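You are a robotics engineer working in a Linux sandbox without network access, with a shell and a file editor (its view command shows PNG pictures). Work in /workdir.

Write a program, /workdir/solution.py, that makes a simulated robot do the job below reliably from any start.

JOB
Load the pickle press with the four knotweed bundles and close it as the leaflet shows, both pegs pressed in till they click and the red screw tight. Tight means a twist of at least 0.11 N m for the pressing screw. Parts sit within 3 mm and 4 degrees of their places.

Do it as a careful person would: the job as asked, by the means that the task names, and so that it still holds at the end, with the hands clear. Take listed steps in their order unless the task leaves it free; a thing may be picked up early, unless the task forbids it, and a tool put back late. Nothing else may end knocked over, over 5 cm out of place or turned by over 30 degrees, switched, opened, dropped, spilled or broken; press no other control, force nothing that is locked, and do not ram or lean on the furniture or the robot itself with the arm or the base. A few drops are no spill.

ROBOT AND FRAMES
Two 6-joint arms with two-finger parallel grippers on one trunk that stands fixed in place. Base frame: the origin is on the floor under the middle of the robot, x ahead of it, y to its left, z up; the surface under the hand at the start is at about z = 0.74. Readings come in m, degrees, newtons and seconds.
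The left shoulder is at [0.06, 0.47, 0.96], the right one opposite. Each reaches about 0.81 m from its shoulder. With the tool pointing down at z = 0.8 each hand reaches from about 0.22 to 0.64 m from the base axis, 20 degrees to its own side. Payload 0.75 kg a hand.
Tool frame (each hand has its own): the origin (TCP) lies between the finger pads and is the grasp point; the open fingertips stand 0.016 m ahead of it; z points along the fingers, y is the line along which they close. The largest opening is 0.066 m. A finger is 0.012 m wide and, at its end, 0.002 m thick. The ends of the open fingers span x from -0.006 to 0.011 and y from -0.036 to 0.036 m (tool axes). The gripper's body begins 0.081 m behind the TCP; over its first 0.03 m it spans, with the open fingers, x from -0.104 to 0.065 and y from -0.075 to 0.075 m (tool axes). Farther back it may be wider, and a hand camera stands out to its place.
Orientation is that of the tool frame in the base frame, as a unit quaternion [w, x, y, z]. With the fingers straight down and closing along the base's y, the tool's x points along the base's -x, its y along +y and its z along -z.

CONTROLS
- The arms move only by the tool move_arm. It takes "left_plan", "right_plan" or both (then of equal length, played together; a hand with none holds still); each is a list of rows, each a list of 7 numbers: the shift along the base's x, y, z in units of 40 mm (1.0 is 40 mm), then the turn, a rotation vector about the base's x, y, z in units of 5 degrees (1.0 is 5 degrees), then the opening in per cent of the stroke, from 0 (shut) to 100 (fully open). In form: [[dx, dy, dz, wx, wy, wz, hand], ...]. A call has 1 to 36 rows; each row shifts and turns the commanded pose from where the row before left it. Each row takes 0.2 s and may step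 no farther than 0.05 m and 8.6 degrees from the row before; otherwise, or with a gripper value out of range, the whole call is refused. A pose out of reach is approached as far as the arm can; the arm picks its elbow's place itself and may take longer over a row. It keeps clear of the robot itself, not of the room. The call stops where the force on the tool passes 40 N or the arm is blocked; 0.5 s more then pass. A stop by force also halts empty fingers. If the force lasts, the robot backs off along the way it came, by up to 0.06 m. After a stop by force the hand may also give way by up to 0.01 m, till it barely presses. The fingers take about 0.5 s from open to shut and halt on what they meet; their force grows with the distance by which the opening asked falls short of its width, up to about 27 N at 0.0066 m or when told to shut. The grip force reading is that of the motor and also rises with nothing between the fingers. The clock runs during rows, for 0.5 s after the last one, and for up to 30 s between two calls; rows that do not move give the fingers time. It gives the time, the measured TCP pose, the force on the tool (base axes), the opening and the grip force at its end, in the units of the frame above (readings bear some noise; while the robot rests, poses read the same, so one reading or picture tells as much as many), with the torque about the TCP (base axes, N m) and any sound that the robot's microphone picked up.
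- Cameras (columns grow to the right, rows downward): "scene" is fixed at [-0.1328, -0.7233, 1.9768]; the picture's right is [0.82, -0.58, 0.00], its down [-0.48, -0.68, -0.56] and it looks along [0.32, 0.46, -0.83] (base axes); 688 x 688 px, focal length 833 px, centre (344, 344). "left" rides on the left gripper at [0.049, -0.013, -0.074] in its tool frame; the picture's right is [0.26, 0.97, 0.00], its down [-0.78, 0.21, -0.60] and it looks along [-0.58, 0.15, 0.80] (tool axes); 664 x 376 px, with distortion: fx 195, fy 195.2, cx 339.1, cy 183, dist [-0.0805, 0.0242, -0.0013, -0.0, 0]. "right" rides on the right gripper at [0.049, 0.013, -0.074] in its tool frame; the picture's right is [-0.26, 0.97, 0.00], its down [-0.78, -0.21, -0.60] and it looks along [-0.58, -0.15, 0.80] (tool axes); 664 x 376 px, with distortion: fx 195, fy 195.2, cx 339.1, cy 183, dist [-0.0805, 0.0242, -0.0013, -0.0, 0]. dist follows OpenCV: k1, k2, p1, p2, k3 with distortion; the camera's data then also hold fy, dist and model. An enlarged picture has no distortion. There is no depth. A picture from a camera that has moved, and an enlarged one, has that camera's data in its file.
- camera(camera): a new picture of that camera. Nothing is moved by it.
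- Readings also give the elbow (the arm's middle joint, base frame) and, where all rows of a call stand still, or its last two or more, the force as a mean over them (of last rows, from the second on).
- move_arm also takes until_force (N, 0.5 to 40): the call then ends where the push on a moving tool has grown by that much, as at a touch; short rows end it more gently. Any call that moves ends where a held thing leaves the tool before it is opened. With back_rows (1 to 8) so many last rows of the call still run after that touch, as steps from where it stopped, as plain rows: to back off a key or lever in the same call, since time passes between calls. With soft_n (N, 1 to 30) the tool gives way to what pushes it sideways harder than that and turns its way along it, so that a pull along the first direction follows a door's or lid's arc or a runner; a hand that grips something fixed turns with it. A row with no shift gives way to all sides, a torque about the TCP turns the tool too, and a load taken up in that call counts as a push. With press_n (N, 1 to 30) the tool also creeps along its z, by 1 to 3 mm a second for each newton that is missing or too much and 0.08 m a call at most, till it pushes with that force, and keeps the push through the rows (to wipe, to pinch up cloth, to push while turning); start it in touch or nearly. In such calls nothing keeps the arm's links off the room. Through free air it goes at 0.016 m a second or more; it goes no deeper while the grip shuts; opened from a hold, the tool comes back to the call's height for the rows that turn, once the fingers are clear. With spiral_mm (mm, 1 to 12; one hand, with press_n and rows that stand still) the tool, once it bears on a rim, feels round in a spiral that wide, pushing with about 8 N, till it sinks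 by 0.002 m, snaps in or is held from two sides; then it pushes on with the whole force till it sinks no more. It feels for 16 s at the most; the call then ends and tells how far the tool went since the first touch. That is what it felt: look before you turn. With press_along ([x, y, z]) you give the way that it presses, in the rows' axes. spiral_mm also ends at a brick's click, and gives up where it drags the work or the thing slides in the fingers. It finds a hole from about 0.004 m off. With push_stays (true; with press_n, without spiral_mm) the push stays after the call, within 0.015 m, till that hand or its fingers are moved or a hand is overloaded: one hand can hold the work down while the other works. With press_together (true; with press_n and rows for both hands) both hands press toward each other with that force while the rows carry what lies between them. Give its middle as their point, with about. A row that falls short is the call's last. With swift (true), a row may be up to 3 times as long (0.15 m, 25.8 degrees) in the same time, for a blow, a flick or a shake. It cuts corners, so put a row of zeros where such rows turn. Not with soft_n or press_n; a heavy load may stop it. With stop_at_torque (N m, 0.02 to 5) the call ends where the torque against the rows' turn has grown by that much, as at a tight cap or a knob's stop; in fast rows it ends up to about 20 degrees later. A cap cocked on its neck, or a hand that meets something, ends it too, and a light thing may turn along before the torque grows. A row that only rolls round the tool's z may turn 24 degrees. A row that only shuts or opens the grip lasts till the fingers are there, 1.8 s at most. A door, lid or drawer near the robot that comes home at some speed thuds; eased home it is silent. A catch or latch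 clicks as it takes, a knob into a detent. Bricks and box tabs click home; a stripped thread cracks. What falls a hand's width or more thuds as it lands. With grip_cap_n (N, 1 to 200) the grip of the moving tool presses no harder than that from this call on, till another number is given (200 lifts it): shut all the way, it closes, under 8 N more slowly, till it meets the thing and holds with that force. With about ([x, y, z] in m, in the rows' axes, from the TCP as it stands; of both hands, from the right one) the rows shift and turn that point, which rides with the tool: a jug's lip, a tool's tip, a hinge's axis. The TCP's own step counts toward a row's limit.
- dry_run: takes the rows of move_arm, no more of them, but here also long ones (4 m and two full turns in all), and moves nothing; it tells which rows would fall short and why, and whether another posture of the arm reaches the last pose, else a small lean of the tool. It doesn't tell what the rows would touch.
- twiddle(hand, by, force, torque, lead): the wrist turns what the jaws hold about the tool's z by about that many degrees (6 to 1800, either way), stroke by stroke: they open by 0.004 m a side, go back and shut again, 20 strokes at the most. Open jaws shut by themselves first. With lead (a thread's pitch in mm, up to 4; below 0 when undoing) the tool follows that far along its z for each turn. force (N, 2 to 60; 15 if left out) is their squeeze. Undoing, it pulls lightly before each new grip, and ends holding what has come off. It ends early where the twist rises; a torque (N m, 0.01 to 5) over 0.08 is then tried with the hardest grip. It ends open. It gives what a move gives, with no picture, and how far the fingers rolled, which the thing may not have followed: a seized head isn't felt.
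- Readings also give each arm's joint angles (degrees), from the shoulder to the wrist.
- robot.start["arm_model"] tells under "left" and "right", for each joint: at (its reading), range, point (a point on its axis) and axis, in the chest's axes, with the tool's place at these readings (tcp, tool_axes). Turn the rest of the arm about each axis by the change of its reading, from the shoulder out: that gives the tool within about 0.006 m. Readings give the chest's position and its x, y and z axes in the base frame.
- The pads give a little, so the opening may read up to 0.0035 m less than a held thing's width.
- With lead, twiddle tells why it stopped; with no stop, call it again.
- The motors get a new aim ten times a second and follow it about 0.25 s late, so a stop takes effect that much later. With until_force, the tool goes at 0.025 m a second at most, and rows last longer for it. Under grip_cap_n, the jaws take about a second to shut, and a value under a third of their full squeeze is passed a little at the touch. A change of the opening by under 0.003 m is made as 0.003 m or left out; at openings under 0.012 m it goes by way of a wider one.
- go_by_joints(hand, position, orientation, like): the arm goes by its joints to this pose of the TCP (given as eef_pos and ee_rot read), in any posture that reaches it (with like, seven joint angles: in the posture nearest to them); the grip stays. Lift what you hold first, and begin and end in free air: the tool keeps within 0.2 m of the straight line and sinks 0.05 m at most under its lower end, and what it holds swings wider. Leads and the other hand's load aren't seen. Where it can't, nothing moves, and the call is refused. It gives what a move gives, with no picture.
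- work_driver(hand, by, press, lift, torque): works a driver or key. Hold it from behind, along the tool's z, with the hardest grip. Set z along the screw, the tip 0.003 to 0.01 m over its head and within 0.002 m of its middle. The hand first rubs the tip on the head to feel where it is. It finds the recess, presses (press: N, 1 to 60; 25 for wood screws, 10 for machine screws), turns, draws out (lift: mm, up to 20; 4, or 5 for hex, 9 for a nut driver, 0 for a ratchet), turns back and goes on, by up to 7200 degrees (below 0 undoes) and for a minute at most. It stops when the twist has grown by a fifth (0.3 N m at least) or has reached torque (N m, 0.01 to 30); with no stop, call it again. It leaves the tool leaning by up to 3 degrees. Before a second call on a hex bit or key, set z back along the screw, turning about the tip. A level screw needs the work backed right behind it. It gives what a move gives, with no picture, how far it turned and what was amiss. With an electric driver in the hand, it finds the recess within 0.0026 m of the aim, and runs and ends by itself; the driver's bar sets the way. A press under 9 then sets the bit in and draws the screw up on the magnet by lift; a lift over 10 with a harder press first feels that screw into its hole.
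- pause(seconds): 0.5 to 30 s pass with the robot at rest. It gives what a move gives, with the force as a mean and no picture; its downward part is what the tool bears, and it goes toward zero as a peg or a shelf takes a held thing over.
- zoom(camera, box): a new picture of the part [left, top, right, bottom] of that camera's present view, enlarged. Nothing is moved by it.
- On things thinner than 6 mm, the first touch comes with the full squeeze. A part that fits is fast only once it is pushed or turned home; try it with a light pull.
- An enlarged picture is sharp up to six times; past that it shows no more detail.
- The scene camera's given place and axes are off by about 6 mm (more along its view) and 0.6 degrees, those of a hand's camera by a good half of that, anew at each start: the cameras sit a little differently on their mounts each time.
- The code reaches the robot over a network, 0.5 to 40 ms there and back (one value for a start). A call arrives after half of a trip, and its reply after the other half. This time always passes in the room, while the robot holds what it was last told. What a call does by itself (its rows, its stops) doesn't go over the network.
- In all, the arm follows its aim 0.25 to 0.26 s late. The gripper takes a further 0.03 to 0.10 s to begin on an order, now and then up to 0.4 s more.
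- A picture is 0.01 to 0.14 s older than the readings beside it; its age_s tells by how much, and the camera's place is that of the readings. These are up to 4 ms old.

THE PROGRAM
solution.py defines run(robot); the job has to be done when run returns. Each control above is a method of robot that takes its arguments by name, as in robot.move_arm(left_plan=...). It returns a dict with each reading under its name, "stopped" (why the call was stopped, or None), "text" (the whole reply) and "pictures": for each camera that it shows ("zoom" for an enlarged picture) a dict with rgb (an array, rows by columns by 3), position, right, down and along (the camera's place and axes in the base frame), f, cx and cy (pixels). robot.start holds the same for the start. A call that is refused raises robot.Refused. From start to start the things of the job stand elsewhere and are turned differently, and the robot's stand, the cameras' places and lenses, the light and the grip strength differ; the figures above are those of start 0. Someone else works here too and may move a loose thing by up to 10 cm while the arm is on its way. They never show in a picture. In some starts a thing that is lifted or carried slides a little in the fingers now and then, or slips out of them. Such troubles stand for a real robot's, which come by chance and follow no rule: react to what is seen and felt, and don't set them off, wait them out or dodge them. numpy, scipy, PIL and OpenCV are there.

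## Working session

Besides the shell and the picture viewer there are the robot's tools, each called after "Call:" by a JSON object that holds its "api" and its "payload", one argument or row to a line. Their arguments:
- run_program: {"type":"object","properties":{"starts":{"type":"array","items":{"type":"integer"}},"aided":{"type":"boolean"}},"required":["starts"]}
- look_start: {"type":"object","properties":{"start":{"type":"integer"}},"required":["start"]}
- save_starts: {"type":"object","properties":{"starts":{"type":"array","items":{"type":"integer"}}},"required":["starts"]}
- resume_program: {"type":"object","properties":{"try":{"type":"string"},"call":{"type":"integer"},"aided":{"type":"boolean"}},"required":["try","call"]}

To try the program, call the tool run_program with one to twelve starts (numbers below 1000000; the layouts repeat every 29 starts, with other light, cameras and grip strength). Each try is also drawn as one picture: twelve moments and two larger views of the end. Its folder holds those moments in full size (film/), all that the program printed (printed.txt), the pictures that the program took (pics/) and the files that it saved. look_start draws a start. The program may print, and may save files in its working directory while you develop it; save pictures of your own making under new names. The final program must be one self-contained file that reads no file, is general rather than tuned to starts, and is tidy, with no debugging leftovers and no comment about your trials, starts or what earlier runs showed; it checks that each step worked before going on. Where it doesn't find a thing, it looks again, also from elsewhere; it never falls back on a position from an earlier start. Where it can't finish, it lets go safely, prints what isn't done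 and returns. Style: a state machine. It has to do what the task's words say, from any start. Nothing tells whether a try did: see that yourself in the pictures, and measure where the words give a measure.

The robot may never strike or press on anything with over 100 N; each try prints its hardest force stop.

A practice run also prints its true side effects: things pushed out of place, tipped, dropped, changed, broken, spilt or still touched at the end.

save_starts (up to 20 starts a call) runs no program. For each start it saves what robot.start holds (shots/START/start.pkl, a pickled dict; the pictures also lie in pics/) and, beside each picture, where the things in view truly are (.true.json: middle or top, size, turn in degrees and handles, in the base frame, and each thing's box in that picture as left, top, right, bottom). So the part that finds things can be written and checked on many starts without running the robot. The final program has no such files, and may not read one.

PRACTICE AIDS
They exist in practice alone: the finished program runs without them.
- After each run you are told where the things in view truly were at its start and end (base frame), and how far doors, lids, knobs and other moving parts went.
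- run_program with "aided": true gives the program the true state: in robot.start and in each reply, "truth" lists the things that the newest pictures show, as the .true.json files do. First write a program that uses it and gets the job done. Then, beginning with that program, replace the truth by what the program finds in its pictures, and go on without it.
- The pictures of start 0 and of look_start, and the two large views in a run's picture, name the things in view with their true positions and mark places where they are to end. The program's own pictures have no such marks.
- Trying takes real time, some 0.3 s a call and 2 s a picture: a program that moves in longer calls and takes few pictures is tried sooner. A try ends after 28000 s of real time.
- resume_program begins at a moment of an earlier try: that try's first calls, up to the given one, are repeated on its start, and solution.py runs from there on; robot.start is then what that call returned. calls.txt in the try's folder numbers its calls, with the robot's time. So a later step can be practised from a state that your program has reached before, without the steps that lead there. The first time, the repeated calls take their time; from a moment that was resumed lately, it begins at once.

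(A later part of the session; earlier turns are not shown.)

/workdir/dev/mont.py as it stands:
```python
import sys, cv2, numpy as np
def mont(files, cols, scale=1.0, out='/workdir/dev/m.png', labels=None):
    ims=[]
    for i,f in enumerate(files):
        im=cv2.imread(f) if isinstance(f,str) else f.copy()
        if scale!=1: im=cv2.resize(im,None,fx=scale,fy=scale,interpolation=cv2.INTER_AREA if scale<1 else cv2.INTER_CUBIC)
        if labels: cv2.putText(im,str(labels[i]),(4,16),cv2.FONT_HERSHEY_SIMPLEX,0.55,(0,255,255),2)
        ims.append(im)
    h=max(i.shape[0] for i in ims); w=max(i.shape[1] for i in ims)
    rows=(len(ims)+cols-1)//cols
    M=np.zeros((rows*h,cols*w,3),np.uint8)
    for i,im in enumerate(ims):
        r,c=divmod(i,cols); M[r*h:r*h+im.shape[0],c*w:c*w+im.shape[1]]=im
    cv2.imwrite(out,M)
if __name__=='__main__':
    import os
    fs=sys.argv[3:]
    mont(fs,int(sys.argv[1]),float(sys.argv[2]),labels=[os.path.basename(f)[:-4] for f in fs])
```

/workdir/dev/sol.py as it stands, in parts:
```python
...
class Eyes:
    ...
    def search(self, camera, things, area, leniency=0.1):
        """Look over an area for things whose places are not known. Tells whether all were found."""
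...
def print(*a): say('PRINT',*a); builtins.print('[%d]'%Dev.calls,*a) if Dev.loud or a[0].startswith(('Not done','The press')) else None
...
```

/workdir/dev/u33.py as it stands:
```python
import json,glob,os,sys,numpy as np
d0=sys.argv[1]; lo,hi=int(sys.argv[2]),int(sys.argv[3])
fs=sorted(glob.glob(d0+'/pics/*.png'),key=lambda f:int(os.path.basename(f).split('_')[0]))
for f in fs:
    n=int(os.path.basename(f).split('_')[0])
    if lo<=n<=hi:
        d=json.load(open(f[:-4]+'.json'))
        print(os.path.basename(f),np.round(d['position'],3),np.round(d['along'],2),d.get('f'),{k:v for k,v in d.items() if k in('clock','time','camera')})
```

```bash
cd /workdir; awk '/^\[3[4-9][0-9] |^\[4[0-9][0-9] |^\[5[0-1][0-9] /' runs/095_start198/dev.txt | cut -c1-200 | head -150
```

```text
[342 471] settle left lag [1.2 0.5 0.9] trim [ 0.1  0.3  0.  -0.1 -0.1  0.5]
[343 472] line left [384.8 428.8 778.8] lag [ 1.1  0.2 -0.5] F [0.4, -0.7, 3.3] w 41.6
[344 474] line left [385.1 428.9 769.9] lag [ 1.2 -0.2  0.4] F [0.5, -0.6, 2.4] w 41.6
[345 474]  measure left bundle span 4/4 match 0.87 mk 0.72 shown 1.01 surp 0.6 [ 0.1 -0.2  1.2  1.   0.3 -0.1] err [ 3.7  1.5 -1.3] yaw -1.2
[346 475] grip left 0.0 -> 27.4 32.5
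[347 477] line left [384.7 430.  793.3] lag [ 0.7 -1.1  0.8] F [0.0, 0.3, -4.2] w 27.4
[348 477]  measure left bundle span 4/7 match 0.63 mk 0.53 shown 0.77 surp 0.8 [-0.   0.6 -1.6  1.9  0.  -0.6] err [ 3.9  3.3 -3.9] yaw -2.2
[348 477] inhand left True [ 0.4 -0.  -1.  -0.2 -0.9  0.5]
[348 477] TOOK bundle left yaw lean roll -90 0 0 cost 2.3
[348 477] direct 1.3
[349 482] travel right [ 0.33 -0.09  0.93] q [ 46.  69. 106.  60.  29. -83.] bias [ 7.6 -2.4  2.2  0.3 -0.9 -0.4]
[350 482]  measure right tub span 4/1 match 0.93 mk 1.00 shown 1.00 surp 0.4 [ 0.1  0.2 -0.2 -0.   0.1  0.1] err [ 1.4  1.5 -0.9] yaw -0.0
[350 482] WATCHER right
[352 494] travel left [0.35 0.05 0.89] q [-57.  43.  59.   2.  75. 123.] bias [ 4.3  2.9 -2.3 -1.6  0.7 -0.3]
[353 494]  measure left tub span 25/6 match 0.99 mk 0.94 shown 0.77 surp 0.9 [ 4.9 -2.3 -2.9 -0.6 -1.1  0.2] err [ 6.2 -0.9 -3.5] yaw 0.1
[354 496] travel left [0.35 0.05 0.86] q [-57.  41.  61.   3.  70. 122.] bias [ 2.2  3.7  0.4 -1.   1.8 -0.4]
[356 500] settle left lag [-0.8 -0.2 -0.5] trim [ 0.1  0.1 -0.2 -0.  -0.   0.1]
[357 500]  measure left bundle span 6/5 match 0.79 mk 0.80 shown 0.77 surp 1.1 [-0.3 -0.4  0.2  0.4  0.9 -0.2] err [ 1.6  1.5 -1.2] yaw -1.0
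[357 500] inhand left True [ 0.1  0.2 -0.7  0.2 -0.5  0. ]
[358 500]  measure right tub span 4/1 match 0.98 mk 1.00 shown 0.71 surp 0.4 [ 0.1  0.2 -0.3  0.   0.1  0.1] err [ 1.5  1.5 -1. ] yaw 0.0
[359 500]  measure right bundle span 14/7 match 0.77 mk 0.88 shown 0.80 surp 0.8 [-0.3 -0.  -0.4  0.2 -0.9  1.2] err [ 1.6  1.7 -1.2] yaw 0.4
[359 500] inhand right True [-0.1  0.2 -0.5  0.   0.6 -0.3]
[360 500]  measure left tub span 4/1 match 1.00 mk 1.00 shown 0.65 surp 0.6 [-0.2  0.1 -0.3 -0.1 -0.2 -0.1] err [ 1.2  1.5 -1. ] yaw -0.1
[360 500] SIGHT bundle [-23.2  -0.4  96.3] yaw 0.6 tilt 0.3 TRUE [-23.   -0.4  97. ] yaw 1 tilt 3
[361 502] line left [349.2  47.4 830.1] lag [-0.9  0.4 -0.3] F [0.6, -1.3, 1.0] w 27.4
[362 504] line left [349.   47.3 813.9] lag [-0.7  0.5 -0.1] F [0.0, -1.2, 2.5] w 27.4
[363 506] line left [349.5  46.7 800.6] lag [-1.2  1.1 -0.8] F [0.8, -1.0, 1.2] w 27.4
[363 506] lowered 8.8
[364 506]  measure left bundle span 4/4 match 0.75 mk 0.73 shown 0.79 surp 1.0 [-0.9 -0.1 -1.7 -0.2  2.1 -0.1] err [ 1.3  1.3 -2.7] yaw -0.9
[364 506] inhand left True [-0.3  0.2 -0.2 -0.   0.3 -0.3]
[365 506]  measure right tub span 4/1 match 0.88 mk 1.00 shown 0.76 surp 0.4 [-0.   0.1 -0.2 -0.   0.1  0.1] err [ 1.4  1.5 -0.9] yaw 0.0
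[366 506]  measure right bundle span 4/6 match 0.84 mk 0.90 shown 0.76 surp 1.0 [-0.7 -1.4  1.8  0.4  0.9  1. ] err [1.5 0.1 1.7] yaw 0.3
[366 506] inhand right True [-0.3  0.2 -0.4  0.1  0.1 -0.4]
[367 506]  measure left tub span 4/1 match 0.92 mk 0.83 shown 0.45 surp 1.0 [-0.2  0.4  0.  -0.2  0.2 -0.1] err [ 1.2  1.7 -0.6] yaw -0.1
[367 506] SIGHT bundle [-23.7  -1.   50.8] yaw 0.4 tilt 0.5 TRUE [-23.   -0.4  51. ] yaw 1 tilt 3
[370 513] settle left lag [ 0.1  0.7 -0.7] trim [ 0.1  0.1 -0.1 -0.1  0.1  0.1]
[371 513]  measure left bundle span 4/4 match 0.76 mk 0.80 shown 0.80 surp 0.9 [-1.  -0.2 -1.9  0.4  1.8 -0.3] err [-0.1  1.6 -2. ] yaw -1.3
[371 513] inhand left True [-0.3  0.2 -0.5  0.2 -0.2 -0.4]
[372 513]  measure right tub span 4/1 match 0.89 mk 1.00 shown 0.75 surp 0.4 [ 0.   0.  -0.1 -0.   0.1  0. ] err [ 1.4  1.4 -0.8] yaw 0.0
[373 513]  measure right bundle span 4/6 match 0.78 mk 0.86 shown 0.73 surp 0.8 [ 0.  -1.3  1.4  0.   0.8  1.1] err [ 1.  -0.5  1.2] yaw 0.2
[373 513] inhand right True [-0.2  0.2 -0.7  0.1 -0.2 -0.5]
[374 513]  measure left tub span 4/1 match 0.96 mk 1.00 shown 0.40 surp 1.5 [-0.6  0.   0.3 -0.2  0.  -0.2] err [ 0.7  1.4 -0.4] yaw -0.2
[374 513] SIGHT bundle [-23.6  -0.4  43.3] yaw 0.2 tilt 0.0 TRUE [-23.   -0.4  43. ] yaw 1 tilt 3
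[375 515] grip left 34.0 -> 34.7 0.1
[376 517] line left [346.6  48.4 832.6] lag [ 0.8 -1.   4.4] F [0.2, -0.2, -4.3] w 34.7
[376 517] LAID [-23.    0.   42.7] grasp [ 0.1 -3.2 10. ]
[377 518] travel left [0.35 0.05 0.83] q [-57.  39.  63.   2.  66. 122.] bias [ 2.3  3.3  0.5 -0.8  1.6 -0.2]
[378 518]  measure left tub span 4/2 match 1.00 mk 1.00 shown 0.66 surp 0.3 [ 0.1 -0.1  0.3  0.  -0.  -0. ] err [ 1.   1.3 -0.4] yaw -0.1
[379 518]  measure left bundle span 5/5 match 0.89 mk 0.82 shown 1.00 surp 1.8 [ 0.3 -2.6 -1.1  0.8 -0.   0.3] err [ 2.3  1.2 -2. ] yaw -0.5
[380 518]  measure right tub span 4/1 match 0.99 mk 1.00 shown 0.80 surp 0.5 [ 0.3  0.1 -0.2 -0.   0.1  0. ] err [ 1.3  1.4 -0.8] yaw 0.0
[381 518]  measure right bundle span 4/6 match 0.84 mk 0.71 shown 0.57 surp 0.8 [-0.8 -1.6  1.2 -0.2  0.  -0.5] err [ 2.  -0.1  0.3] yaw -0.9
[381 518] REVIEW False bundle [-25.9  -0.7  21.6] yaw 0.5 tilt 0.2 TRUE [-26.    0.5  22. ] yaw 1 tilt 0
[381 518] ALL G(1.0 1.0 4 y0 t0) B(-26.0 0.5 22 y1 t0) B(-58.0 -0.0 22 y-1 t0) B(23.0 1.4 22 y1 t0) B(59.0 0.0 22 y0 t0)
[381 518] PRINT Trying to lay the four bundles on the grid: the bundle does not sit in its place
[381 518] STATE BUNDLES t 489 cpu 128
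[382 526] travel right [ 0.1  -0.24  1.  ] q [ 82. 102. 113.   0.  79.   2.] bias [ 7.6 -2.6  2.3  0.3 -1.  -0.4]
[383 530] travel left [0.36 0.22 0.95] q [-26.  77. 104. -37.  55.  88.] bias [ 2.3  3.4  0.4 -0.8  1.6 -0.2]
[384 530]  measure left tub span 37/12 match 0.90 mk 1.00 shown 1.00 surp 1.0 [-5.7  5.1 -3.6  0.9  1.   0.1] err [-4.6  6.3 -4.3] yaw 0.1
[385 530]  measure left bundle span 16/9 match 0.73 mk 0.66 shown 0.86 surp 1.1 [-1.2 -3.7  1.1 -1.4 -0.5  0.9] err [ 1.2 -2.3  0.1] yaw 0.5
[385 530]   refit bundle match 0.73 surp 1.1 [-1.2 -3.7  1.1 -1.4 -0.5  0.9] err [ 1.2 -2.3  0.1] yaw 0.5
[386 530]  measure left tub span 4/2 match 0.90 mk 1.00 shown 1.00 surp 0.2 [ 0.  -0.2 -0.4  0.   0.   0. ] err [ 0.6  5.3 -1.3] yaw 0.3
[387 530]  measure left bundle span 6/7 match 0.74 mk 0.66 shown 0.85 surp 0.8 [-0.2 -0.   1.  -0.6 -0.6 -0.1] err [ 2.   0.6 -0.5] yaw -0.0
[387 530]   refit bundle match 0.74 surp 0.8 [-0.2 -0.   1.  -0.6 -0.6 -0.1] err [ 2.   0.6 -0.5] yaw -0.0
[387 530] REVIEW False bundle [-31.5  -0.5  21.8] yaw 0.3 tilt 0.2 TRUE [-26.    0.5  22. ] yaw 1 tilt 0
[387 530] ALL G(1.0 1.0 4 y0 t0) B(-26.0 0.5 22 y1 t0) B(-58.0 -0.0 22 y-1 t0) B(23.0 1.4 22 y1 t0) B(59.0 0.0 22 y0 t0)
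[387 530] direct inf
[387 530] handiest 2.3 left 90 0 0 0 0.029
[388 538] grip left 35.8 -> 36.0 0.1
[389 543] travel left [0.33 0.1  0.84] q [-56.  49.  79.   2.  61. -56.] bias [ 5.   3.4  3.  -1.1  1.2  0.1]
[390 543]  measure left bundle span 23/6 match 0.89 mk 0.96 shown 0.77 surp 1.1 [ 5.1 -3.3  2.  -0.4 -1.6 -0. ] err [7.1 1.4 0.8] yaw -0.5
[391 543]  measure left bundle span 4/4 match 0.94 mk 0.92 shown 0.90 surp 0.7 [ 0.9  0.2 -1.5 -0.  -1.6 -0.1] err [ 2.9  4.8 -2.8] yaw -0.3
[392 545] travel left [0.32 0.1  0.82] q [-56.  46.  79.   2.  57. -57.] bias [ 0.7  6.3  1.6 -0.9  1.9  0.2]
[393 547] settle left lag [-0.1 -1.1  2. ] trim [0. 0. 0. 0. 0. 0.]
[394 547]  measure left bundle span 4/5 match 0.88 mk 1.00 shown 0.95 surp 0.5 [ 0.5  0.3 -0.6 -0.6 -0.9 -0.4] err [ 2.5  5.  -1.8] yaw -0.6
[397 553] settle left lag [ 0.5 -0.7 -0.7] trim [-0.1  0.2  0.1  0.1 -0.1  0. ]
[398 554] line left [323.3  97.5 781.1] lag [ 0.5 -0.8  0.8] F [-0.4, -0.7, 1.8] w 36.0
[399 556] line left [323.1  96.9 774.6] lag [ 0.7 -0.2 -0.7] F [1.2, -0.8, 3.1] w 36.0
[400 556]  measure left bundle span 4/5 match 0.86 mk 0.90 shown 0.88 surp 0.6 [ 0.4  0.   0.1 -0.5 -0.5 -0.4] err [ 2.4  4.7 -1.1] yaw -0.7
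[401 557] grip left 0.0 -> 27.4 33.1
[402 560] line left [321.5  98.7 838.3] lag [ 1.8 -1.9  4.6] F [0.5, -1.0, -3.8] w 27.4
[403 560]  measure left bundle span 4/8 match 0.84 mk 0.73 shown 0.79 surp 1.0 [ 3.8  0.3 -3.5 -0.2 -1.6 -0.6] err [ 6.2  4.8 -5.2] yaw 0.3
[403 560] inhand left True [-0.8 -0.  -0.3  0.  -0.8  0.3]
[403 560] TOOK bundle left yaw lean roll 90 0 0 cost 2.3
[403 560] direct 1.5
[404 565] travel left [0.45 0.16 0.8 ] q [-39.  38.  69.   3.  59.  51.] bias [ 1.   5.9  0.8 -0.6  1.8  0.2]
[405 565]  measure left bundle span 4/6 match 0.86 mk 0.76 shown 0.81 surp 1.0 [ 0.4 -3.9 -4.2 -1.3  0.3 -0.5] err [ 1.9  0.  -5.1] yaw 0.1
[405 565] inhand left True [-0.1  0.   0.1  0.1 -0.4  0.2]
[406 567] settle left lag [0.7 0.  0.6] trim [0. 0. 0. 0. 0. 0.]
[407 567]  measure left bundle span 4/6 match 0.87 mk 0.76 shown 0.83 surp 0.9 [ 0.5 -3.9 -4.3 -1.   0.2 -0.3] err [ 2.3 -0.7 -5.3] yaw -0.7
[407 567] inhand left True [-0.3  0.1  0.1  0.1 -0.7  0.2]
[408 569] line left [453.  163.4 773.3] lag [ 0.8 -0.1  2. ] F [1.4, -0.1, 2.0] w 27.4
[409 570] line left [452.7 163.4 769.5] lag [ 1.1 -0.1  1.8] F [0.9, -2.3, 1.7] w 27.4
[410 572] line left [453.  163.2 767.4] lag [ 0.8  0.1 -0.1] F [-0.2, 0.9, 4.5] w 27.4
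[411 573] line left [453.8 162.5 765.8] lag [-0.   0.8 -1.5] F [0.3, -1.2, 7.7] w 27.4
[412 575] line left [454.  162.4 765.7] lag [-0.2  0.9 -4.4] F [-3.3, 2.1, 10.2] w 27.4
[412 575] lowered -1.6
[413 576] line left [453.8 162.1 767. ] lag [ 0.   0.3 -0.2] F [5.2, -3.3, -1.5] w 27.4
[414 578] grip left 34.0 -> 34.7 0.1
[415 580] line left [451.6 163.6 805.8] lag [ 1.5 -2.4  6.2] F [0.3, 0.6, -3.5] w 34.7
[415 580] STATE BUNDLES t 531 cpu 138
[416 586] travel left [0.33 0.16 0.9 ] q [-43.  73. 113. -37.  25.  62.] bias [ 0.8  5.9  1.9 -0.6  1.8  0.2]
[417 586]  measure left tub span 32/10 match 0.97 mk 1.00 shown 0.93 surp 0.6 [-5.2  0.8  0.6  0.   0.6 -0.2] err [-4.4  6.2 -0.3] yaw 0.2
[418 586]  measure left bundle span 13/10 match 0.69 mk 0.47 shown 0.85 surp 0.3 [-1.   0.4  0.3 -0.6 -0.2 -0.1] err [ 1.2  0.2 -0.8] yaw -0.1
[419 586]  measure left tub span 4/2 match 0.94 mk 1.00 shown 0.93 surp 0.1 [-0.1  0.1  0.   0.   0.   0. ] err [ 0.6  5.7 -0.8] yaw 0.6
[420 586]  measure left bundle span 6/7 match 0.67 mk 0.41 shown 0.85 surp 0.3 [-0.1  0.6  0.5 -0.6 -0.4 -0.1] err [ 1.7  0.5 -0.7] yaw -0.2
[420 586] REVIEW False bundle [-31.7  -0.3  21.7] yaw 0.1 tilt 0.1 TRUE [-26.    0.5  22. ] yaw 1 tilt 0
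[420 586] ALL G(1.0 1.0 4 y0 t0) B(-26.0 0.5 22 y1 t0) B(-59.0 -0.0 22 y-1 t0) B(60.0 0.0 22 y-1 t0)
[420 586] direct inf
[420 586] handiest inf left 90 -48 -23 0 0.0273
[420 586] PRINT Trying to lay the four bundles on the grid: no hand can straighten the bundle
[420 586] STATE BUNDLES t 549 cpu 148
[421 596] travel left [0.33 0.16 0.9 ] q [-43.  74. 114. -38.  25.  62.] bias [ 4.2  5.1  1.2 -0.6  1.4  0.6]
[422 596]  measure left tub span 18/12 match 0.97 mk 1.00 shown 0.94 surp 0.1 [-0.2 -0.2  0.3 -0.1  0.1  0. ] err [ 0.4  5.4 -0.4] yaw 0.6
[423 596]  measure left bundle span 12/9 match 0.66 mk 0.47 shown 0.83 surp 0.3 [ 0.  -0.2  0.1 -0.8 -0.5  0.4] err [ 1.9 -0.3 -1.1] yaw 0.1
[423 596]   refit bundle match 0.66 surp 0.3 [ 0.  -0.2  0.1 -0.8 -0.4  0.3] err [ 1.9 -0.3 -1.2] yaw 0.1
[424 596]  measure left tub span 4/2 match 0.96 mk 1.00 shown 0.94 surp 0.1 [ 0.  0.  0.  0.  0. -0.] err [ 0.5  5.6 -0.7] yaw 0.6
[425 596]  measure left bundle span 6/7 match 0.71 mk 0.50 shown 0.83 surp 0.4 [-0.1 -0.1 -0.1 -0.6 -0.5  0.1] err [ 1.8 -0.3 -1.3] yaw 0.0
[425 596] REVIEW False bundle [-31.6  -0.3  21.7] yaw 0.2 tilt 0.1 TRUE [-26.    0.5  22. ] yaw 1 tilt 0
[425 596] ALL G(1.0 1.0 4 y0 t0) B(-26.0 0.5 22 y1 t0) B(-59.0 -0.0 22 y-1 t0) B(60.0 0.0 22 y-1 t0)
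[425 596] direct inf
[425 596] handiest inf left 90 -48 -23 0 0.0273
[425 596] PRINT Trying to lay the four bundles on the grid: no hand can straighten the bundle
[426 607] travel left [0.09 0.24 1.  ] q [-82. 102. 113.   0.  78.  -3.] bias [ 4.2  5.2  1.  -0.6  1.4  0.6]
[426 607] STATE BUNDLES t 568 cpu 157
[427 612] travel left [0.32 0.11 0.96] q [-55.  66.  83.   2.  64.  -1.] bias [ 4.2  5.2  1.  -0.6  1.4  0.6]
[428 612]  measure left tub span 30/12 match 0.99 mk 1.00 shown 0.95 surp 0.6 [ 4.6 -1.9  1.8 -0.1 -0.6  0.3] err [5.  3.7 1.1] yaw 1.0
[429 612]  measure left tub span 4/2 match 0.99 mk 1.00 shown 0.95 surp 0.1 [ 0.1  0.1  0.1 -0.  -0.1  0. ] err [ 1.6  5.1 -0.6] yaw 1.0
[430 612]  measure left bundle span 5/5 match 0.90 mk 0.90 shown 0.96 surp 0.5 [ 0.6 -0.2 -3.  -0.5 -0.7 -0.3] err [ 2.1  3.6 -3.8] yaw 1.2
[430 612] REVIEW True bundle [58.9 -0.5 21.7] yaw -0.7 tilt 0.1 TRUE [60.  0. 22.] yaw -1 tilt 0
[430 612] ALL G(1.0 1.0 4 y0 t0) B(-26.0 0.5 22 y1 t0) B(-59.0 -0.0 22 y-1 t0) B(60.0 0.0 22 y-1 t0)
[431 612]  measure left tub span 4/2 match 0.99 mk 1.00 shown 0.96 surp 0.0 [ 0. -0.  0. -0. -0. -0.] err [ 1.6  5.1 -0.7] yaw 1.0
[432 612]  measure left bundle span 5/6 match 0.92 mk 0.93 shown 0.70 surp 0.8 [ 0.9 -0.9 -0.7 -1.4 -0.8  0.2] err [ 3.7  4.4 -1.9] yaw 1.7
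[432 612] REVIEW True bundle [-59.1  -0.5  21.7] yaw -0.4 tilt 0.1 TRUE [-59.  -0.  22.] yaw -1 tilt 0
[432 612] ALL G(1.0 1.0 4 y0 t0) B(-26.0 0.5 22 y1 t0) B(-59.0 -0.0 22 y-1 t0) B(60.0 0.0 22 y-1 t0)
[433 619] travel left [0.33 0.16 0.9 ] q [-43.  74. 113. -37.  25.  62.] bias [ 2.4  6.  -0.4 -0.4  1.8  0.6]
[434 619]  measure left tub span 26/10 match 0.95 mk 1.00 shown 0.93 surp 0.7 [-3.8  1.6 -1.8  0.2  0.7 -0.3] err [-2.1  6.6 -2.5] yaw 0.7
[435 619]  measure left bundle span 18/10 match 0.68 mk 0.44 shown 0.85 surp 0.2 [ 0.4 -0.   0.4 -0.  -0.3  0.4] err [ 2.3 -0.2 -0.8] yaw 0.4
[436 619]  measure left bundle span 4/7 match 0.65 mk 0.44 shown 0.85 surp 0.2 [-0.2  0.5  0.4 -0.4 -0.1  0. ] err [ 1.7  0.3 -0.7] yaw 0.2
[436 619]   refit bundle match 0.65 surp 0.2 [-0.2  0.5  0.4 -0.4 -0.1  0. ] err [ 1.7  0.3 -0.7] yaw 0.2
[437 619]  measure left tub span 4/2 match 0.95 mk 1.00 shown 0.93 surp 0.1 [-0.1 -0.  -0.  -0.   0.  -0. ] err [ 0.3  5.6 -0.8] yaw 0.9
[438 619]  measure left bundle span 6/7 match 0.70 mk 0.50 shown 0.85 surp 0.3 [-0.   0.4  0.4 -0.5 -0.4 -0. ] err [ 1.8  0.2 -0.8] yaw 0.1
[438 619] REVIEW False bundle [-31.7  -0.2  21.7] yaw 0.1 tilt 0.1 TRUE [-26.    0.5  22. ] yaw 1 tilt 0
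[438 619] ALL G(1.0 1.0 4 y0 t0) B(-26.0 0.5 22 y1 t0) B(-59.0 -0.0 22 y-1 t0) B(60.0 0.0 22 y-1 t0)
[438 619] direct inf
[438 619] handiest inf left 90 -48 -23 0 0.0273
[438 619] PRINT Trying to lay the four bundles on the grid: no hand can straighten the bundle
[439 630] travel left [0.09 0.24 1.  ] q [-83. 102. 113.  -0.  78.  -3.] bias [ 4.4  5.2  1.1 -0.6  1.8  0.9]
[439 630] STATE BUNDLES t 597 cpu 171
[440 636] travel left [0.33 0.16 0.9 ] q [-44.  74. 114. -37.  25.  62.] bias [ 4.4  5.2  1.1 -0.6  1.8  0.9]
[441 636]  measure left tub span 31/12 match 0.96 mk 1.00 shown 0.94 surp 0.1 [ 0.1  0.4 -0.2  0.   0.   0.1] err [ 0.4  6.  -1. ] yaw 1.0
```

```bash
cd /workdir; grep -n "def inspect" -A32 src/h_skills.py; grep -n "def posts" -A22 src/h_skills.py;  grep -n "def look" -A40 src/h_skills.py | head -90; grep -n "def whims" -A6 src/*.py; python3 dev/u33.py runs/095_start198 378 426
```

```text
158:    def inspect(self, thing, contents=()):
159-        """Take a fresh look at a loose thing, from where its contents show too. Returns the hand that looked."""
160-        hand = self.overlook([(part, part.pose) for part in (thing, *contents)])
161-        if hand is None:
162-            if not any(holder.load for holder in self.hands):
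163-                self.eyes.strike_out(thing)
164-            raise Setback(f"no hand can look at what was taken for the {thing.name}")
165-        self.map.loosen(thing, spread((3, 3, 1), 3))
166-        self.look(hand, thing)
167-        return hand
168-
169-    def lookouts(self):
170-        """The hands and free tool poses from which to look down on the table."""
171-        found = []
172-        for hand in self.hands:
173-            if not hand.load:
174-                shoulder, hand.arm.opening = hand.arm.shoulder, Arm.OPEN
175-                tools = np.array([
176-                    moved(spin(UP, bearing), shoulder) @ shift(reach, 0, rise) @ spin(UP, swing) @ spin(Y, -tilt) @ DOWN
177-                    for bearing in -np.sign(shoulder[1]) * np.arange(-20, 61, 16) for reach in (250, 330, 410, 490)
178-                    for rise in (-30, 30) for swing in (-70, -35, 0, 35, 70) for tilt in (0, 20)])
179-                found.append((hand, tools[self.clearances(hand, tools, self.room()) > 40 * MM]))
180-        return found
181-
182-    def likelihoods(self, thing, spots):
183-        """How likely a missing thing is to lie at each of some spots."""
184-        if thing.last_seen is not None:
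185-            return 0.03 + np.exp(-(norm(spots[:, :2] - thing.last_seen[:2, 3]) / 0.12) ** 2)
186-        return np.where((spots[:, 1] > 0) == (thing.shape in (BUNDLE, BUNDLE_BOARD, GRID)), 1, 0.25)
187-
188-    def find(self):
189-        """Look for all things whose places are not known: with the scene camera, on and in others, then all round."""
190-        def missing():
127:    def posts(self, hand, point, room, slopes=(30, 42, 54)):
128-        """Free poses from which an empty hand's camera bears on a point, and how awkward each is."""
129-        bearing = np.degrees(np.arctan2(*(point - hand.arm.shoulder)[1::-1]))
130-        options = [(abs(swing) / 300 + abs(slope - 42) / 100 + distance / 500,
131-                    moved(spin(UP, bearing + swing) @ spin(Y, slope - 75) @ DOWN, point)
132-                    @ spin(Y, -15) @ shift(z=-distance - 74) @ spin(Y, 15) @ shift(-49, 0, 74))
133-                   for swing in range(-60, 61, 20) for slope in slopes for distance in (150, 190, 240)]
134-        costs, tools = (np.array(part) for part in zip(*options))
135-        hand.arm.opening = Arm.OPEN
136-        free = self.clearances(hand, tools, room) > 35 * MM
137-        return tools[free], costs[free]
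138-
139-    def overlook(self, sights):
140-        """Bring an empty hand to where it looks down best on some (thing, pose) pairs. Returns it, or None."""
141-        options = []
142-        for hand in self.hands:
143-            if not hand.load:
144-                tools, costs = self.posts(hand, np.r_[sights[0][1][:2, 3], TABLE + 0.04], self.room(), (42, 54, 66, 78))
145-                shares = np.mean([self.eyes.shares(hand, tools, thing, at) for thing, at in sights], axis=0)
146-                costs += self.whims(len(costs)) - 2 * tools[:, 2, 3] - 2.5 * shares + 0.2 * (hand in self.parked)
147-                if self.other(hand).load:
148-                    costs += self.clearances(hand, tools) < 35 * MM
149-                options += [(cost, hand, tool) for cost, tool in zip(costs, tools)]
103:    def look(self, hand, thing):
104-        """See a loose thing from where a hand is. If it is no longer in its place, look round for it."""
105-        if self.eyes.observe(hand, thing):
106-            return
107-        middle = thing.pose[:2, 3]
108-        self.eyes.strike_out(thing)
109-        self.eyes.search(hand, [thing], np.array([middle - 0.13, middle + 0.13]))
110-        raise Setback(f"the {thing.name} is not where it was")
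111-
112-    def face(self, hand, thing, near, toll=2.0):
113-        """Go to a free pose about a working pose from which a hand sees a thing well; toll weighs its distance."""
114-        across = unit(near[:3, 1] * [1, 1, 0])
115-        offsets = np.array([up * UP + side * across + ahead * np.cross(UP, across) for up in (0, 0.03, 0.07, 0.12)
116-                            for side in np.linspace(-0.1, 0.1, 5) for ahead in np.linspace(-0.12, 0.12, 7)])
117-        tools = np.array([moved(near, offset) for offset in offsets])
118-        free = self.clearances(hand, tools) > 6 * MM
119-        if not free.any():
120-            raise Setback(f"the {hand.name} hand has nowhere to look from")
121-        merits = self.eyes.shares(hand, tools[free], thing, thing.pose) - toll * norm(offsets[free])
122-        if hand.load:
123-            inland = apply(inverse(self.station()), tools[free, :3, 3])[:, 0] - TABLE_FRONT
124-            merits -= 4 * np.maximum(0.07 - inland, 0)
125-        self.travel(hand, tools[free][merits.argmax()])
126-
127-    def posts(self, hand, point, room, slopes=(30, 42, 54)):
128-        """Free poses from which an empty hand's camera bears on a point, and how awkward each is."""
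129-        bearing = np.degrees(np.arctan2(*(point - hand.arm.shoulder)[1::-1]))
130-        options = [(abs(swing) / 300 + abs(slope - 42) / 100 + distance / 500,
131-                    moved(spin(UP, bearing + swing) @ spin(Y, slope - 75) @ DOWN, point)
132-                    @ spin(Y, -15) @ shift(z=-distance - 74) @ spin(Y, 15) @ shift(-49, 0, 74))
133-                   for swing in range(-60, 61, 20) for slope in slopes for distance in (150, 190, 240)]
134-        costs, tools = (np.array(part) for part in zip(*options))
135-        hand.arm.opening = Arm.OPEN
136-        free = self.clearances(hand, tools, room) > 35 * MM
137-        return tools[free], costs[free]
138-
139-    def overlook(self, sights):
140-        """Bring an empty hand to where it looks down best on some (thing, pose) pairs. Returns it, or None."""
141-        options = []
142-        for hand in self.hands:
143-            if not hand.load:
--
169:    def lookouts(self):
170-        """The hands and free tool poses from which to look down on the table."""
171-        found = []
172-        for hand in self.hands:
173-            if not hand.load:
174-                shoulder, hand.arm.opening = hand.arm.shoulder, Arm.OPEN
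175-                tools = np.array([
176-                    moved(spin(UP, bearing), shoulder) @ shift(reach, 0, rise) @ spin(UP, swing) @ spin(Y, -tilt) @ DOWN
177-                    for bearing in -np.sign(shoulder[1]) * np.arange(-20, 61, 16) for reach in (250, 330, 410, 490)
178-                    for rise in (-30, 30) for swing in (-70, -35, 0, 35, 70) for tilt in (0, 20)])
179-                found.append((hand, tools[self.clearances(hand, tools, self.room()) > 40 * MM]))
180-        return found
181-
182-    def likelihoods(self, thing, spots):
183-        """How likely a missing thing is to lie at each of some spots."""
184-        if thing.last_seen is not None:
185-            return 0.03 + np.exp(-(norm(spots[:, :2] - thing.last_seen[:2, 3]) / 0.12) ** 2)
186-        return np.where((spots[:, 1] > 0) == (thing.shape in (BUNDLE, BUNDLE_BOARD, GRID)), 1, 0.25)
187-
188-    def find(self):
189-        """Look for all things whose places are not known: with the scene camera, on and in others, then all round."""
190-        def missing():
191-            return [thing for thing in self.things if thing.local is None]
192-
193-        if not missing():
194-            return
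195-        for hand in self.hands:
196-            if not hand.load:
197-                self.park(hand)
198-        leniency = min(0.1 + 0.02 * self.fumbles, 0.25)
199-        self.eyes.search(self.scene, missing(), WORK_AREA, leniency)
200-        for thing in missing():
201-            room, at = self.room(thing), thing.last_seen
202-            if at is not None and (self.fumbles > 1 or room.leeway(apply(at, thing.shape.skin)) < 5 * MM):
203-                hand = self.overlook([(thing, at)])
204-                if hand:
205-                    self.eyes.rummage(hand, thing, room, leniency - 0.04)
206-        if not missing():
207-            return
208-        spots = np.array(list(product(np.arange(0.2, 0.85, 0.04), np.arange(-0.62, 0.67, 0.04), [TABLE + 0.015])))
209-        views = [(hand, tool, chances) for hand, tools in self.lookouts()
src/h_skills.py:26:    def whims(self, count):
src/h_skills.py-27-        """Random costs that grow with every failure, so that a step is not tried in the same way over and over."""
src/h_skills.py-28-        return self.chance.uniform(0, 0.15 * self.fumbles, count)
src/h_skills.py-29-
src/h_skills.py-30-    def room(self, *ignored):
src/h_skills.py-31-        """The room for planning with both arms folded away, and without some things."""
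src/h_skills.py-32-        obstacles = self.eyes.fixtures()
385_zoom.png [0.384 0.378 0.846] [-0.06  0.58 -0.81] 266.6 {}
388_zoom.png [0.383 0.38  0.871] [-0.05  0.58 -0.82] 264.2 {}
390_zoom.png [ 0.296 -0.166  0.945] [ 0.29  0.94 -0.17] 466.6 {}
393_zoom.png [0.39  0.057 0.961] [-0.56 -0.12 -0.82] 274.6 {}
398_zoom.png [0.392 0.057 0.921] [-0.54 -0.14 -0.83] 265.5 {}
399_zoom.png [ 0.298 -0.165  0.946] [ 0.3   0.94 -0.17] 466.6 {}
400_zoom.png [ 0.298 -0.165  0.946] [ 0.3   0.94 -0.17] 951.9 {}
401_zoom.png [0.392 0.057 0.921] [-0.55 -0.14 -0.83] 227.2 {}
405_zoom.png [0.392 0.056 0.876] [-0.55 -0.14 -0.82] 265.4 {}
406_zoom.png [ 0.298 -0.165  0.946] [ 0.3   0.94 -0.17] 469.7 {}
407_zoom.png [ 0.298 -0.165  0.946] [ 0.3   0.94 -0.17] 845.4 {}
408_zoom.png [0.393 0.056 0.875] [-0.55 -0.14 -0.82] 191.2 {}
412_zoom.png [0.391 0.056 0.868] [-0.54 -0.14 -0.83] 264.5 {}
413_zoom.png [ 0.298 -0.165  0.946] [ 0.3   0.94 -0.17] 469.7 {}
414_zoom.png [ 0.298 -0.165  0.946] [ 0.3   0.94 -0.17] 820.4 {}
415_zoom.png [0.391 0.056 0.867] [-0.54 -0.14 -0.83] 191.1 {}
419_zoom.png [0.391 0.057 0.908] [-0.55 -0.14 -0.82] 211.9 {}
420_zoom.png [0.391 0.057 0.908] [-0.55 -0.14 -0.82] 389.1 {}
421_zoom.png [ 0.299 -0.165  0.946] [ 0.3   0.94 -0.17] 469.7 {}
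422_zoom.png [ 0.299 -0.165  0.946] [ 0.3   0.94 -0.17] 772.5 {}
426_zoom.png [0.351 0.3   0.988] [ 0.1  -0.92 -0.37] 395.9 {}
```

```bash
cd /workdir; grep -E "REVIEW" runs/095_start*/dev.txt | grep bundle | python3 -c "
import sys,re
for l in sys.stdin:
    m=re.search(r'REVIEW (\w+) bundle \[([^\]]*)\].*TRUE \[([^\]]*)\]',l)
    if not m: print('??',l[:100]); continue
    a=[float(x) for x in m[2].split()]; b=[float(x) for x in m[3].split()]
    e=((a[0]-b[0])**2+(a[1]-b[1])**2)**.5
    if e>1.5: print(round(e,1),l[5:150].strip())
"; grep -E "FEEL|SIGHT lid" runs/095_start*/dev.txt | cut -c6-150 | tail -50
```

```text
6.3 095_start197/dev.txt:[280 364] REVIEW False bundle [-66.4  -2.5  17.3] yaw -0.8 tilt 0.9 TRUE [-60.7   0.2  22. ] yaw 0 tilt 0
5.6 095_start198/dev.txt:[387 530] REVIEW False bundle [-31.5  -0.5  21.8] yaw 0.3 tilt 0.2 TRUE [-26.    0.5  22. ] yaw 1 tilt 0
5.8 095_start198/dev.txt:[420 586] REVIEW False bundle [-31.7  -0.3  21.7] yaw 0.1 tilt 0.1 TRUE [-26.    0.5  22. ] yaw 1 tilt 0
5.7 095_start198/dev.txt:[425 596] REVIEW False bundle [-31.6  -0.3  21.7] yaw 0.2 tilt 0.1 TRUE [-26.    0.5  22. ] yaw 1 tilt 0
5.7 095_start198/dev.txt:[438 619] REVIEW False bundle [-31.7  -0.2  21.7] yaw 0.1 tilt 0.1 TRUE [-26.    0.5  22. ] yaw 1 tilt 0
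5.8 095_start198/dev.txt:[444 636] REVIEW False bundle [-31.7  -0.4  21.7] yaw 0.2 tilt 0.1 TRUE [-26.    0.5  22. ] yaw 1 tilt 0
5.4 095_start198/dev.txt:[450 653] REVIEW False bundle [-31.3  -0.6  21.7] yaw -0.5 tilt 0.0 TRUE [-26.    0.5  22. ] yaw 1 tilt 0
5.9 095_start198/dev.txt:[456 670] REVIEW False bundle [-31.8  -0.4  21.7] yaw 0.2 tilt 0.1 TRUE [-26.    0.5  22. ] yaw 1 tilt 0
5.6 095_start198/dev.txt:[469 698] REVIEW False bundle [-31.5  -0.4  21.7] yaw 0.2 tilt 0.1 TRUE [-26.    0.5  22. ] yaw 1 tilt 0
2.1 095_start201/dev.txt:[484 641] REVIEW True bundle [59.5  0.4 21.7] yaw -0.3 tilt 0.0 TRUE [61.1 -0.9 22. ] yaw 0 tilt 0
1.6 095_start201/dev.txt:[539 717] REVIEW True bundle [60.1  0.3 21.7] yaw 0.1 tilt 0.2 TRUE [61.1 -0.9 22. ] yaw 0 tilt 0
095_start195/dev.txt:[540 786] SIGHT lid [-2.9  1.4 81.2] yaw -1.0 tilt 1.4 TRUE [-2.1  1.9 80.5] yaw 0 tilt 1
095_start195/dev.txt:[545 794] SIGHT lid [-0.   0.5 75.4] yaw 0.0 tilt 0.1 TRUE [ 1.   1.  75.5] yaw 1 tilt 0
095_start195/dev.txt:[552 802] SIGHT lid [ 0.3 -0.8 60.4] yaw 0.1 tilt 0.4 TRUE [ 1.   0.  59.5] yaw 1 tilt 0
095_start197/dev.txt:[496 662] SIGHT lid [-0.8 -3.5 77.2] yaw 0.2 tilt 0.8 TRUE [-1.2 -2.6 77.5] yaw 0 tilt 1
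095_start197/dev.txt:[501 668] SIGHT lid [-1.4 -1.4 73.8] yaw 0.1 tilt 0.4 TRUE [-1.5 -1.6 73.5] yaw 0 tilt 1
095_start197/dev.txt:[507 678] SIGHT lid [-1.2  0.5 77.1] yaw -0.1 tilt 0.2 TRUE [-2.2  0.3 77.5] yaw 0 tilt 0
095_start197/dev.txt:[514 686] SIGHT lid [ 1.5  0.9 59.5] yaw 0.2 tilt 0.2 TRUE [ 0.6  1.3 59.5] yaw 0 tilt 0
095_start198/dev.txt:[711 1055] SIGHT lid [-0.6  0.3 81.8] yaw 0.9 tilt 2.8 TRUE [ 0.  -1.  80.5] yaw 2 tilt 3
095_start198/dev.txt:[715 1060] SIGHT lid [-0.1  0.2 75.2] yaw -0.0 tilt 0.1 TRUE [-1.  -0.  73.5] yaw 1 tilt 0
095_start198/dev.txt:[722 1069] SIGHT lid [ 1.7 -0.7 61.3] yaw -0.0 tilt 0.2 TRUE [ 1.  -1.  59.5] yaw 0 tilt 0
095_start199/dev.txt:[627 803] SIGHT lid [ 0.8  2.8 83.9] yaw 3.1 tilt 1.8 TRUE [ 2.1  3.4 84.5] yaw 3 tilt 3
095_start199/dev.txt:[632 810] SIGHT lid [ 1.  -0.2 78.2] yaw -0.1 tilt 0.2 TRUE [ 2.8  0.6 79.5] yaw 0 tilt 1
095_start199/dev.txt:[638 816] SIGHT lid [ 2.5 -2.3 62.6] yaw -0.7 tilt 1.2 TRUE [ 3.9 -1.3 63.5] yaw -1 tilt 2
095_start199/dev.txt:[640 816] SIGHT lid [ 2.6 -2.4 62.6] yaw -0.7 tilt 1.3 TRUE [ 3.9 -1.3 63.5] yaw -1 tilt 2
095_start199/dev.txt:[643 832] FEEL stopped in row 2 (right hand): it sank and bears again, or is held from two sides; the commanded pose is now 
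095_start199/dev.txt:[645 832] SIGHT lid [ 2.8 -1.9 62.4] yaw -1.6 tilt 2.2 TRUE [ 3.9 -1.2 64.5] yaw -1 tilt 2
095_start199/dev.txt:[647 832] SIGHT lid [ 2.7 -1.8 62.8] yaw -1.8 tilt 1.9 TRUE [ 3.9 -1.2 64.5] yaw -1 tilt 2
095_start199/dev.txt:[658 848] SIGHT lid [-2.1 -0.2 85.3] yaw 0.5 tilt 0.4 TRUE [ 0.   0.  85.5] yaw 0 tilt 1
095_start199/dev.txt:[661 850] SIGHT lid [ 0.5  0.4 75.7] yaw -0.0 tilt 0.2 TRUE [ 2.7  0.7 76.5] yaw 0 tilt 0
095_start199/dev.txt:[668 858] SIGHT lid [-0.9 -1.2 59.5] yaw -0.2 tilt 0.3 TRUE [ 0.9 -0.5 59.5] yaw 0 tilt 0
095_start201/dev.txt:[614 820] SIGHT lid [-0.4 -2.1 87.7] yaw 0.2 tilt 0.8 TRUE [ 0.  -1.  88.5] yaw 0 tilt 1
095_start201/dev.txt:[619 827] SIGHT lid [-2.5  0.5 74.4] yaw 0.0 tilt 0.3 TRUE [-2.1  1.9 74.5] yaw 0 tilt 0
095_start201/dev.txt:[625 837] SIGHT lid [ 0.4 -0.3 76.3] yaw 0.0 tilt 0.1 TRUE [ 1.   1.  76.5] yaw 0 tilt 0
095_start201/dev.txt:[632 846] SIGHT lid [ 0.5 -0.3 59.3] yaw -0.2 tilt 0.4 TRUE [-0.   1.  59.5] yaw 0 tilt 0
095_start202/dev.txt:[651 870] SIGHT lid [ 0.6  1.6 81.9] yaw -0.3 tilt 0.3 TRUE [ 1.   1.  81.5] yaw 0 tilt 1
095_start202/dev.txt:[656 877] SIGHT lid [-0.4  0.  75.8] yaw -0.0 tilt 0.1 TRUE [ 0.  -1.  75.5] yaw 0 tilt 0
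095_start202/dev.txt:[663 885] SIGHT lid [-0.8  1.1 60.6] yaw -0.1 tilt 0.3 TRUE [-1.   0.  59.5] yaw 0 tilt 0
```

```bash
cd /workdir; sed -n 139,157p src/h_skills.py; grep -n "def shares" -A22 src/f_eyes.py; grep -n "def observe" -A48 src/f_eyes.py; python3 dev/u33.py runs/095_start198 426 432; python3 dev/mont.py 3 1 runs/095_start198/pics/42[6-9]_zoom.png runs/095_start198/pics/43[0-1]_zoom.png
```

```text
    def overlook(self, sights):
        """Bring an empty hand to where it looks down best on some (thing, pose) pairs. Returns it, or None."""
        options = []
        for hand in self.hands:
            if not hand.load:
                tools, costs = self.posts(hand, np.r_[sights[0][1][:2, 3], TABLE + 0.04], self.room(), (42, 54, 66, 78))
                shares = np.mean([self.eyes.shares(hand, tools, thing, at) for thing, at in sights], axis=0)
                costs += self.whims(len(costs)) - 2 * tools[:, 2, 3] - 2.5 * shares + 0.2 * (hand in self.parked)
                if self.other(hand).load:
                    costs += self.clearances(hand, tools) < 35 * MM
                options += [(cost, hand, tool) for cost, tool in zip(costs, tools)]
        if not options:
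            return None
        _, hand, tool = min(options, key=lambda option: option[0])
        if not self.other(hand).load or self.clearances(hand, tool[None])[0] < 35 * MM:
            self.park(self.other(hand))
        self.travel(hand, tool)
        return hand

184:    def shares(self, hand, tools, thing, at, blockers=()):
185-        """How much of a thing's outline at a pose a hand would see from each of some tool poses."""
186-        view, shares = self._sketch(hand, thing), []
187-        view.blockers += [(place, shape.opaque) for shape, place in blockers]
188-        for tool in tools:
189-            view.camera = tool @ hand.mount
190-            shown, whole = (len(view.outline(thing.shape, at, 3, whole)[0]) for whole in (False, True))
191-            shares.append(min(shown / max(whole, 1), 0.92))
192-        return np.array(shares)
193-
194-    def chances(self, hand, tools, spots):
195-        """How likely a hand is to notice a small thing at each of some spots, from each of some tool poses."""
196-        view = self._sketch(hand)
197-        view.hidden = cv2.dilate(view.hidden, np.ones((15, 15), np.uint8))
198-        view.blockers = [(thing.pose, thing.shape.boxes) for thing in self.things
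199-                         if thing.known and thing.shape in (TUB, LIDDED_TUB, LEAFLET)]
200-        view.blockers.append((np.eye(4), ROBOT_BODY.boxes))
201-        chances = np.zeros((len(tools), len(spots)))
202-        for row, tool in zip(chances, tools):
203-            view.camera = tool @ hand.mount
204-            shown = np.flatnonzero(view.inside(view.project(spots), 10))
205-            x, y = view.project(spots[shown]).astype(int).T
206-            shown = shown[(view.hidden[y, x] == 0) & ~view.blocked(spots[shown])]
129:    def observe(self, camera, thing, firm=False):
130-        """Look for a thing where the map has it, or unless firm, near there. Corrects the map; tells if it is there."""
131-        shape = thing.shape
132-        for _ in range(2):
133-            prior, rows = self.map.doubt(camera, thing)
134-            ray = unit((thing.pose - camera.pose @ camera.mount)[:3, 3])
135-            flatten = np.column_stack([np.eye(2), ray[:2] / max(-ray[2], 0.4)])
136-            span = np.clip(3 * np.sqrt(np.linalg.eigvalsh(flatten @ prior[:3, :3] @ flatten.T)[-1]), 4 * MM, 0.05)
137-            swing = np.clip(3 * np.degrees(np.sqrt(prior[5, 5])), 1, 25)
138-            expected = thing.pose
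139-            fit = self.measure(camera, thing, expected, prior, span, swing)
140-            if fit is None:
141-                return False
142-            if gap(expected, thing.pose)[0] > 0.15 * MM:  # the picture has shown that the hand crept with its load
143-                prior, rows = self.map.doubt(camera, thing)
144-                fit = Fit.best(fit.view, shape, thing.pose, prior, (None, fit.pose))
145-            if fit.match < shape.fair and thing.carrier is not camera:
146-                guesses = self.scatter(fit.view, shape, thing.pose, prior)
147-                fit = max(fit, Fit.best(fit.view, shape, thing.pose, prior, guesses), key=Fit.merit)
148-            if (fit.match < shape.fair or fit.surprise > 3.5) and not firm:
149-                doubt, guesses = self._astray(fit.view, thing, prior)
150-                other = Fit.best(fit.view, shape, thing.pose, prior + doubt, [fit.pose, *guesses])
151-                gain = other.merit() - fit.merit() + 0.1 * (fit.surprise > 3.5)
152-                seated = isinstance(thing.carrier, Thing) and shape in (GRID, PLATE)
153-                if gain > 0.4 * (1 - shape.fair) + 0.03 + 0.07 * seated and other.match > shape.fair - 0.1:
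154-                    self.map.loosen(thing, doubt)
155-                    fit, prior = other, prior + doubt
156-            if not self.convincing(fit, shape):
157-                return False
158-            self.map.absorb(fit, prior, rows)
159-            if span < 0.4 * shape.radius:
160-                break
161-        return True
162-
163-    def pinpoint(self, hand, thing, point):
164-        """Bring a hand's camera into step with the part of a thing round a point. Tells whether that is there."""
165-        box = hand.box_around(point + block(24, 24, 12))
166-        if box is None:
167-            return False
168-        view = hand.view(box)
169-        ray = point - view.camera[:3, 3]
170-        view = self._clear(hand, view.coarser(norm(ray) / (0.17 * MM)), thing)
171-        self.map.loosen(hand, spread((1.2, 1.2, 0.2), 0, pose(align(UP, ray))))
172-        prior, rows = self.map.doubt(hand, thing)
173-        fit = Fit(view, thing.shape, thing.pose, prior)
174-        if fit.match > 0.6:
175-            self.map.absorb(fit, prior, rows)
176-        return fit.match > 0.6
177-
426_zoom.png [0.351 0.3   0.988] [ 0.1  -0.92 -0.37] 395.9 {}
427_zoom.png [0.351 0.3   0.988] [ 0.1  -0.92 -0.37] 1113.6 {}
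428_zoom.png [0.351 0.3   0.988] [ 0.1  -0.92 -0.37] 410.0 {}
429_zoom.png [0.351 0.3   0.988] [ 0.1  -0.92 -0.37] 1113.6 {}
432_zoom.png [0.27  0.081 0.912] [ 0.58  0.17 -0.79] 428.4 {}[ WARN:0@0.037] global loadsave.cpp:275 findDecoder imread_('runs/095_start198/pics/43[0-1]_zoom.png'): can't open/read file: check file path/integrity
Traceback (most recent call last):
  File "/workdir/dev/mont.py", line 18, in <module>
    mont(fs,int(sys.argv[1]),float(sys.argv[2]),labels=[os.path.basename(f)[:-4] for f in fs])
    ~~~~^^^^^^^^^^^^^^^^^^^^^^^^^^^^^^^^^^^^^^^^^^^^^^^^^^^^^^^^^^^^^^^^^^^^^^^^^^^^^^^^^^^^^^
  File "/workdir/dev/mont.py", line 9, in mont
    h=max(i.shape[0] for i in ims); w=max(i.shape[1] for i in ims)
  File "/workdir/dev/mont.py", line 9, in <genexpr>
    h=max(i.shape[0] for i in ims); w=max(i.shape[1] for i in ims)
          ^^^^^^^
AttributeError: 'NoneType' object has no attribute 'shape'
```

```bash
cd /workdir; python3 dev/mont.py 2 1 runs/095_start198/pics/42[6-7]_zoom.png
```

```text
(no output)
```

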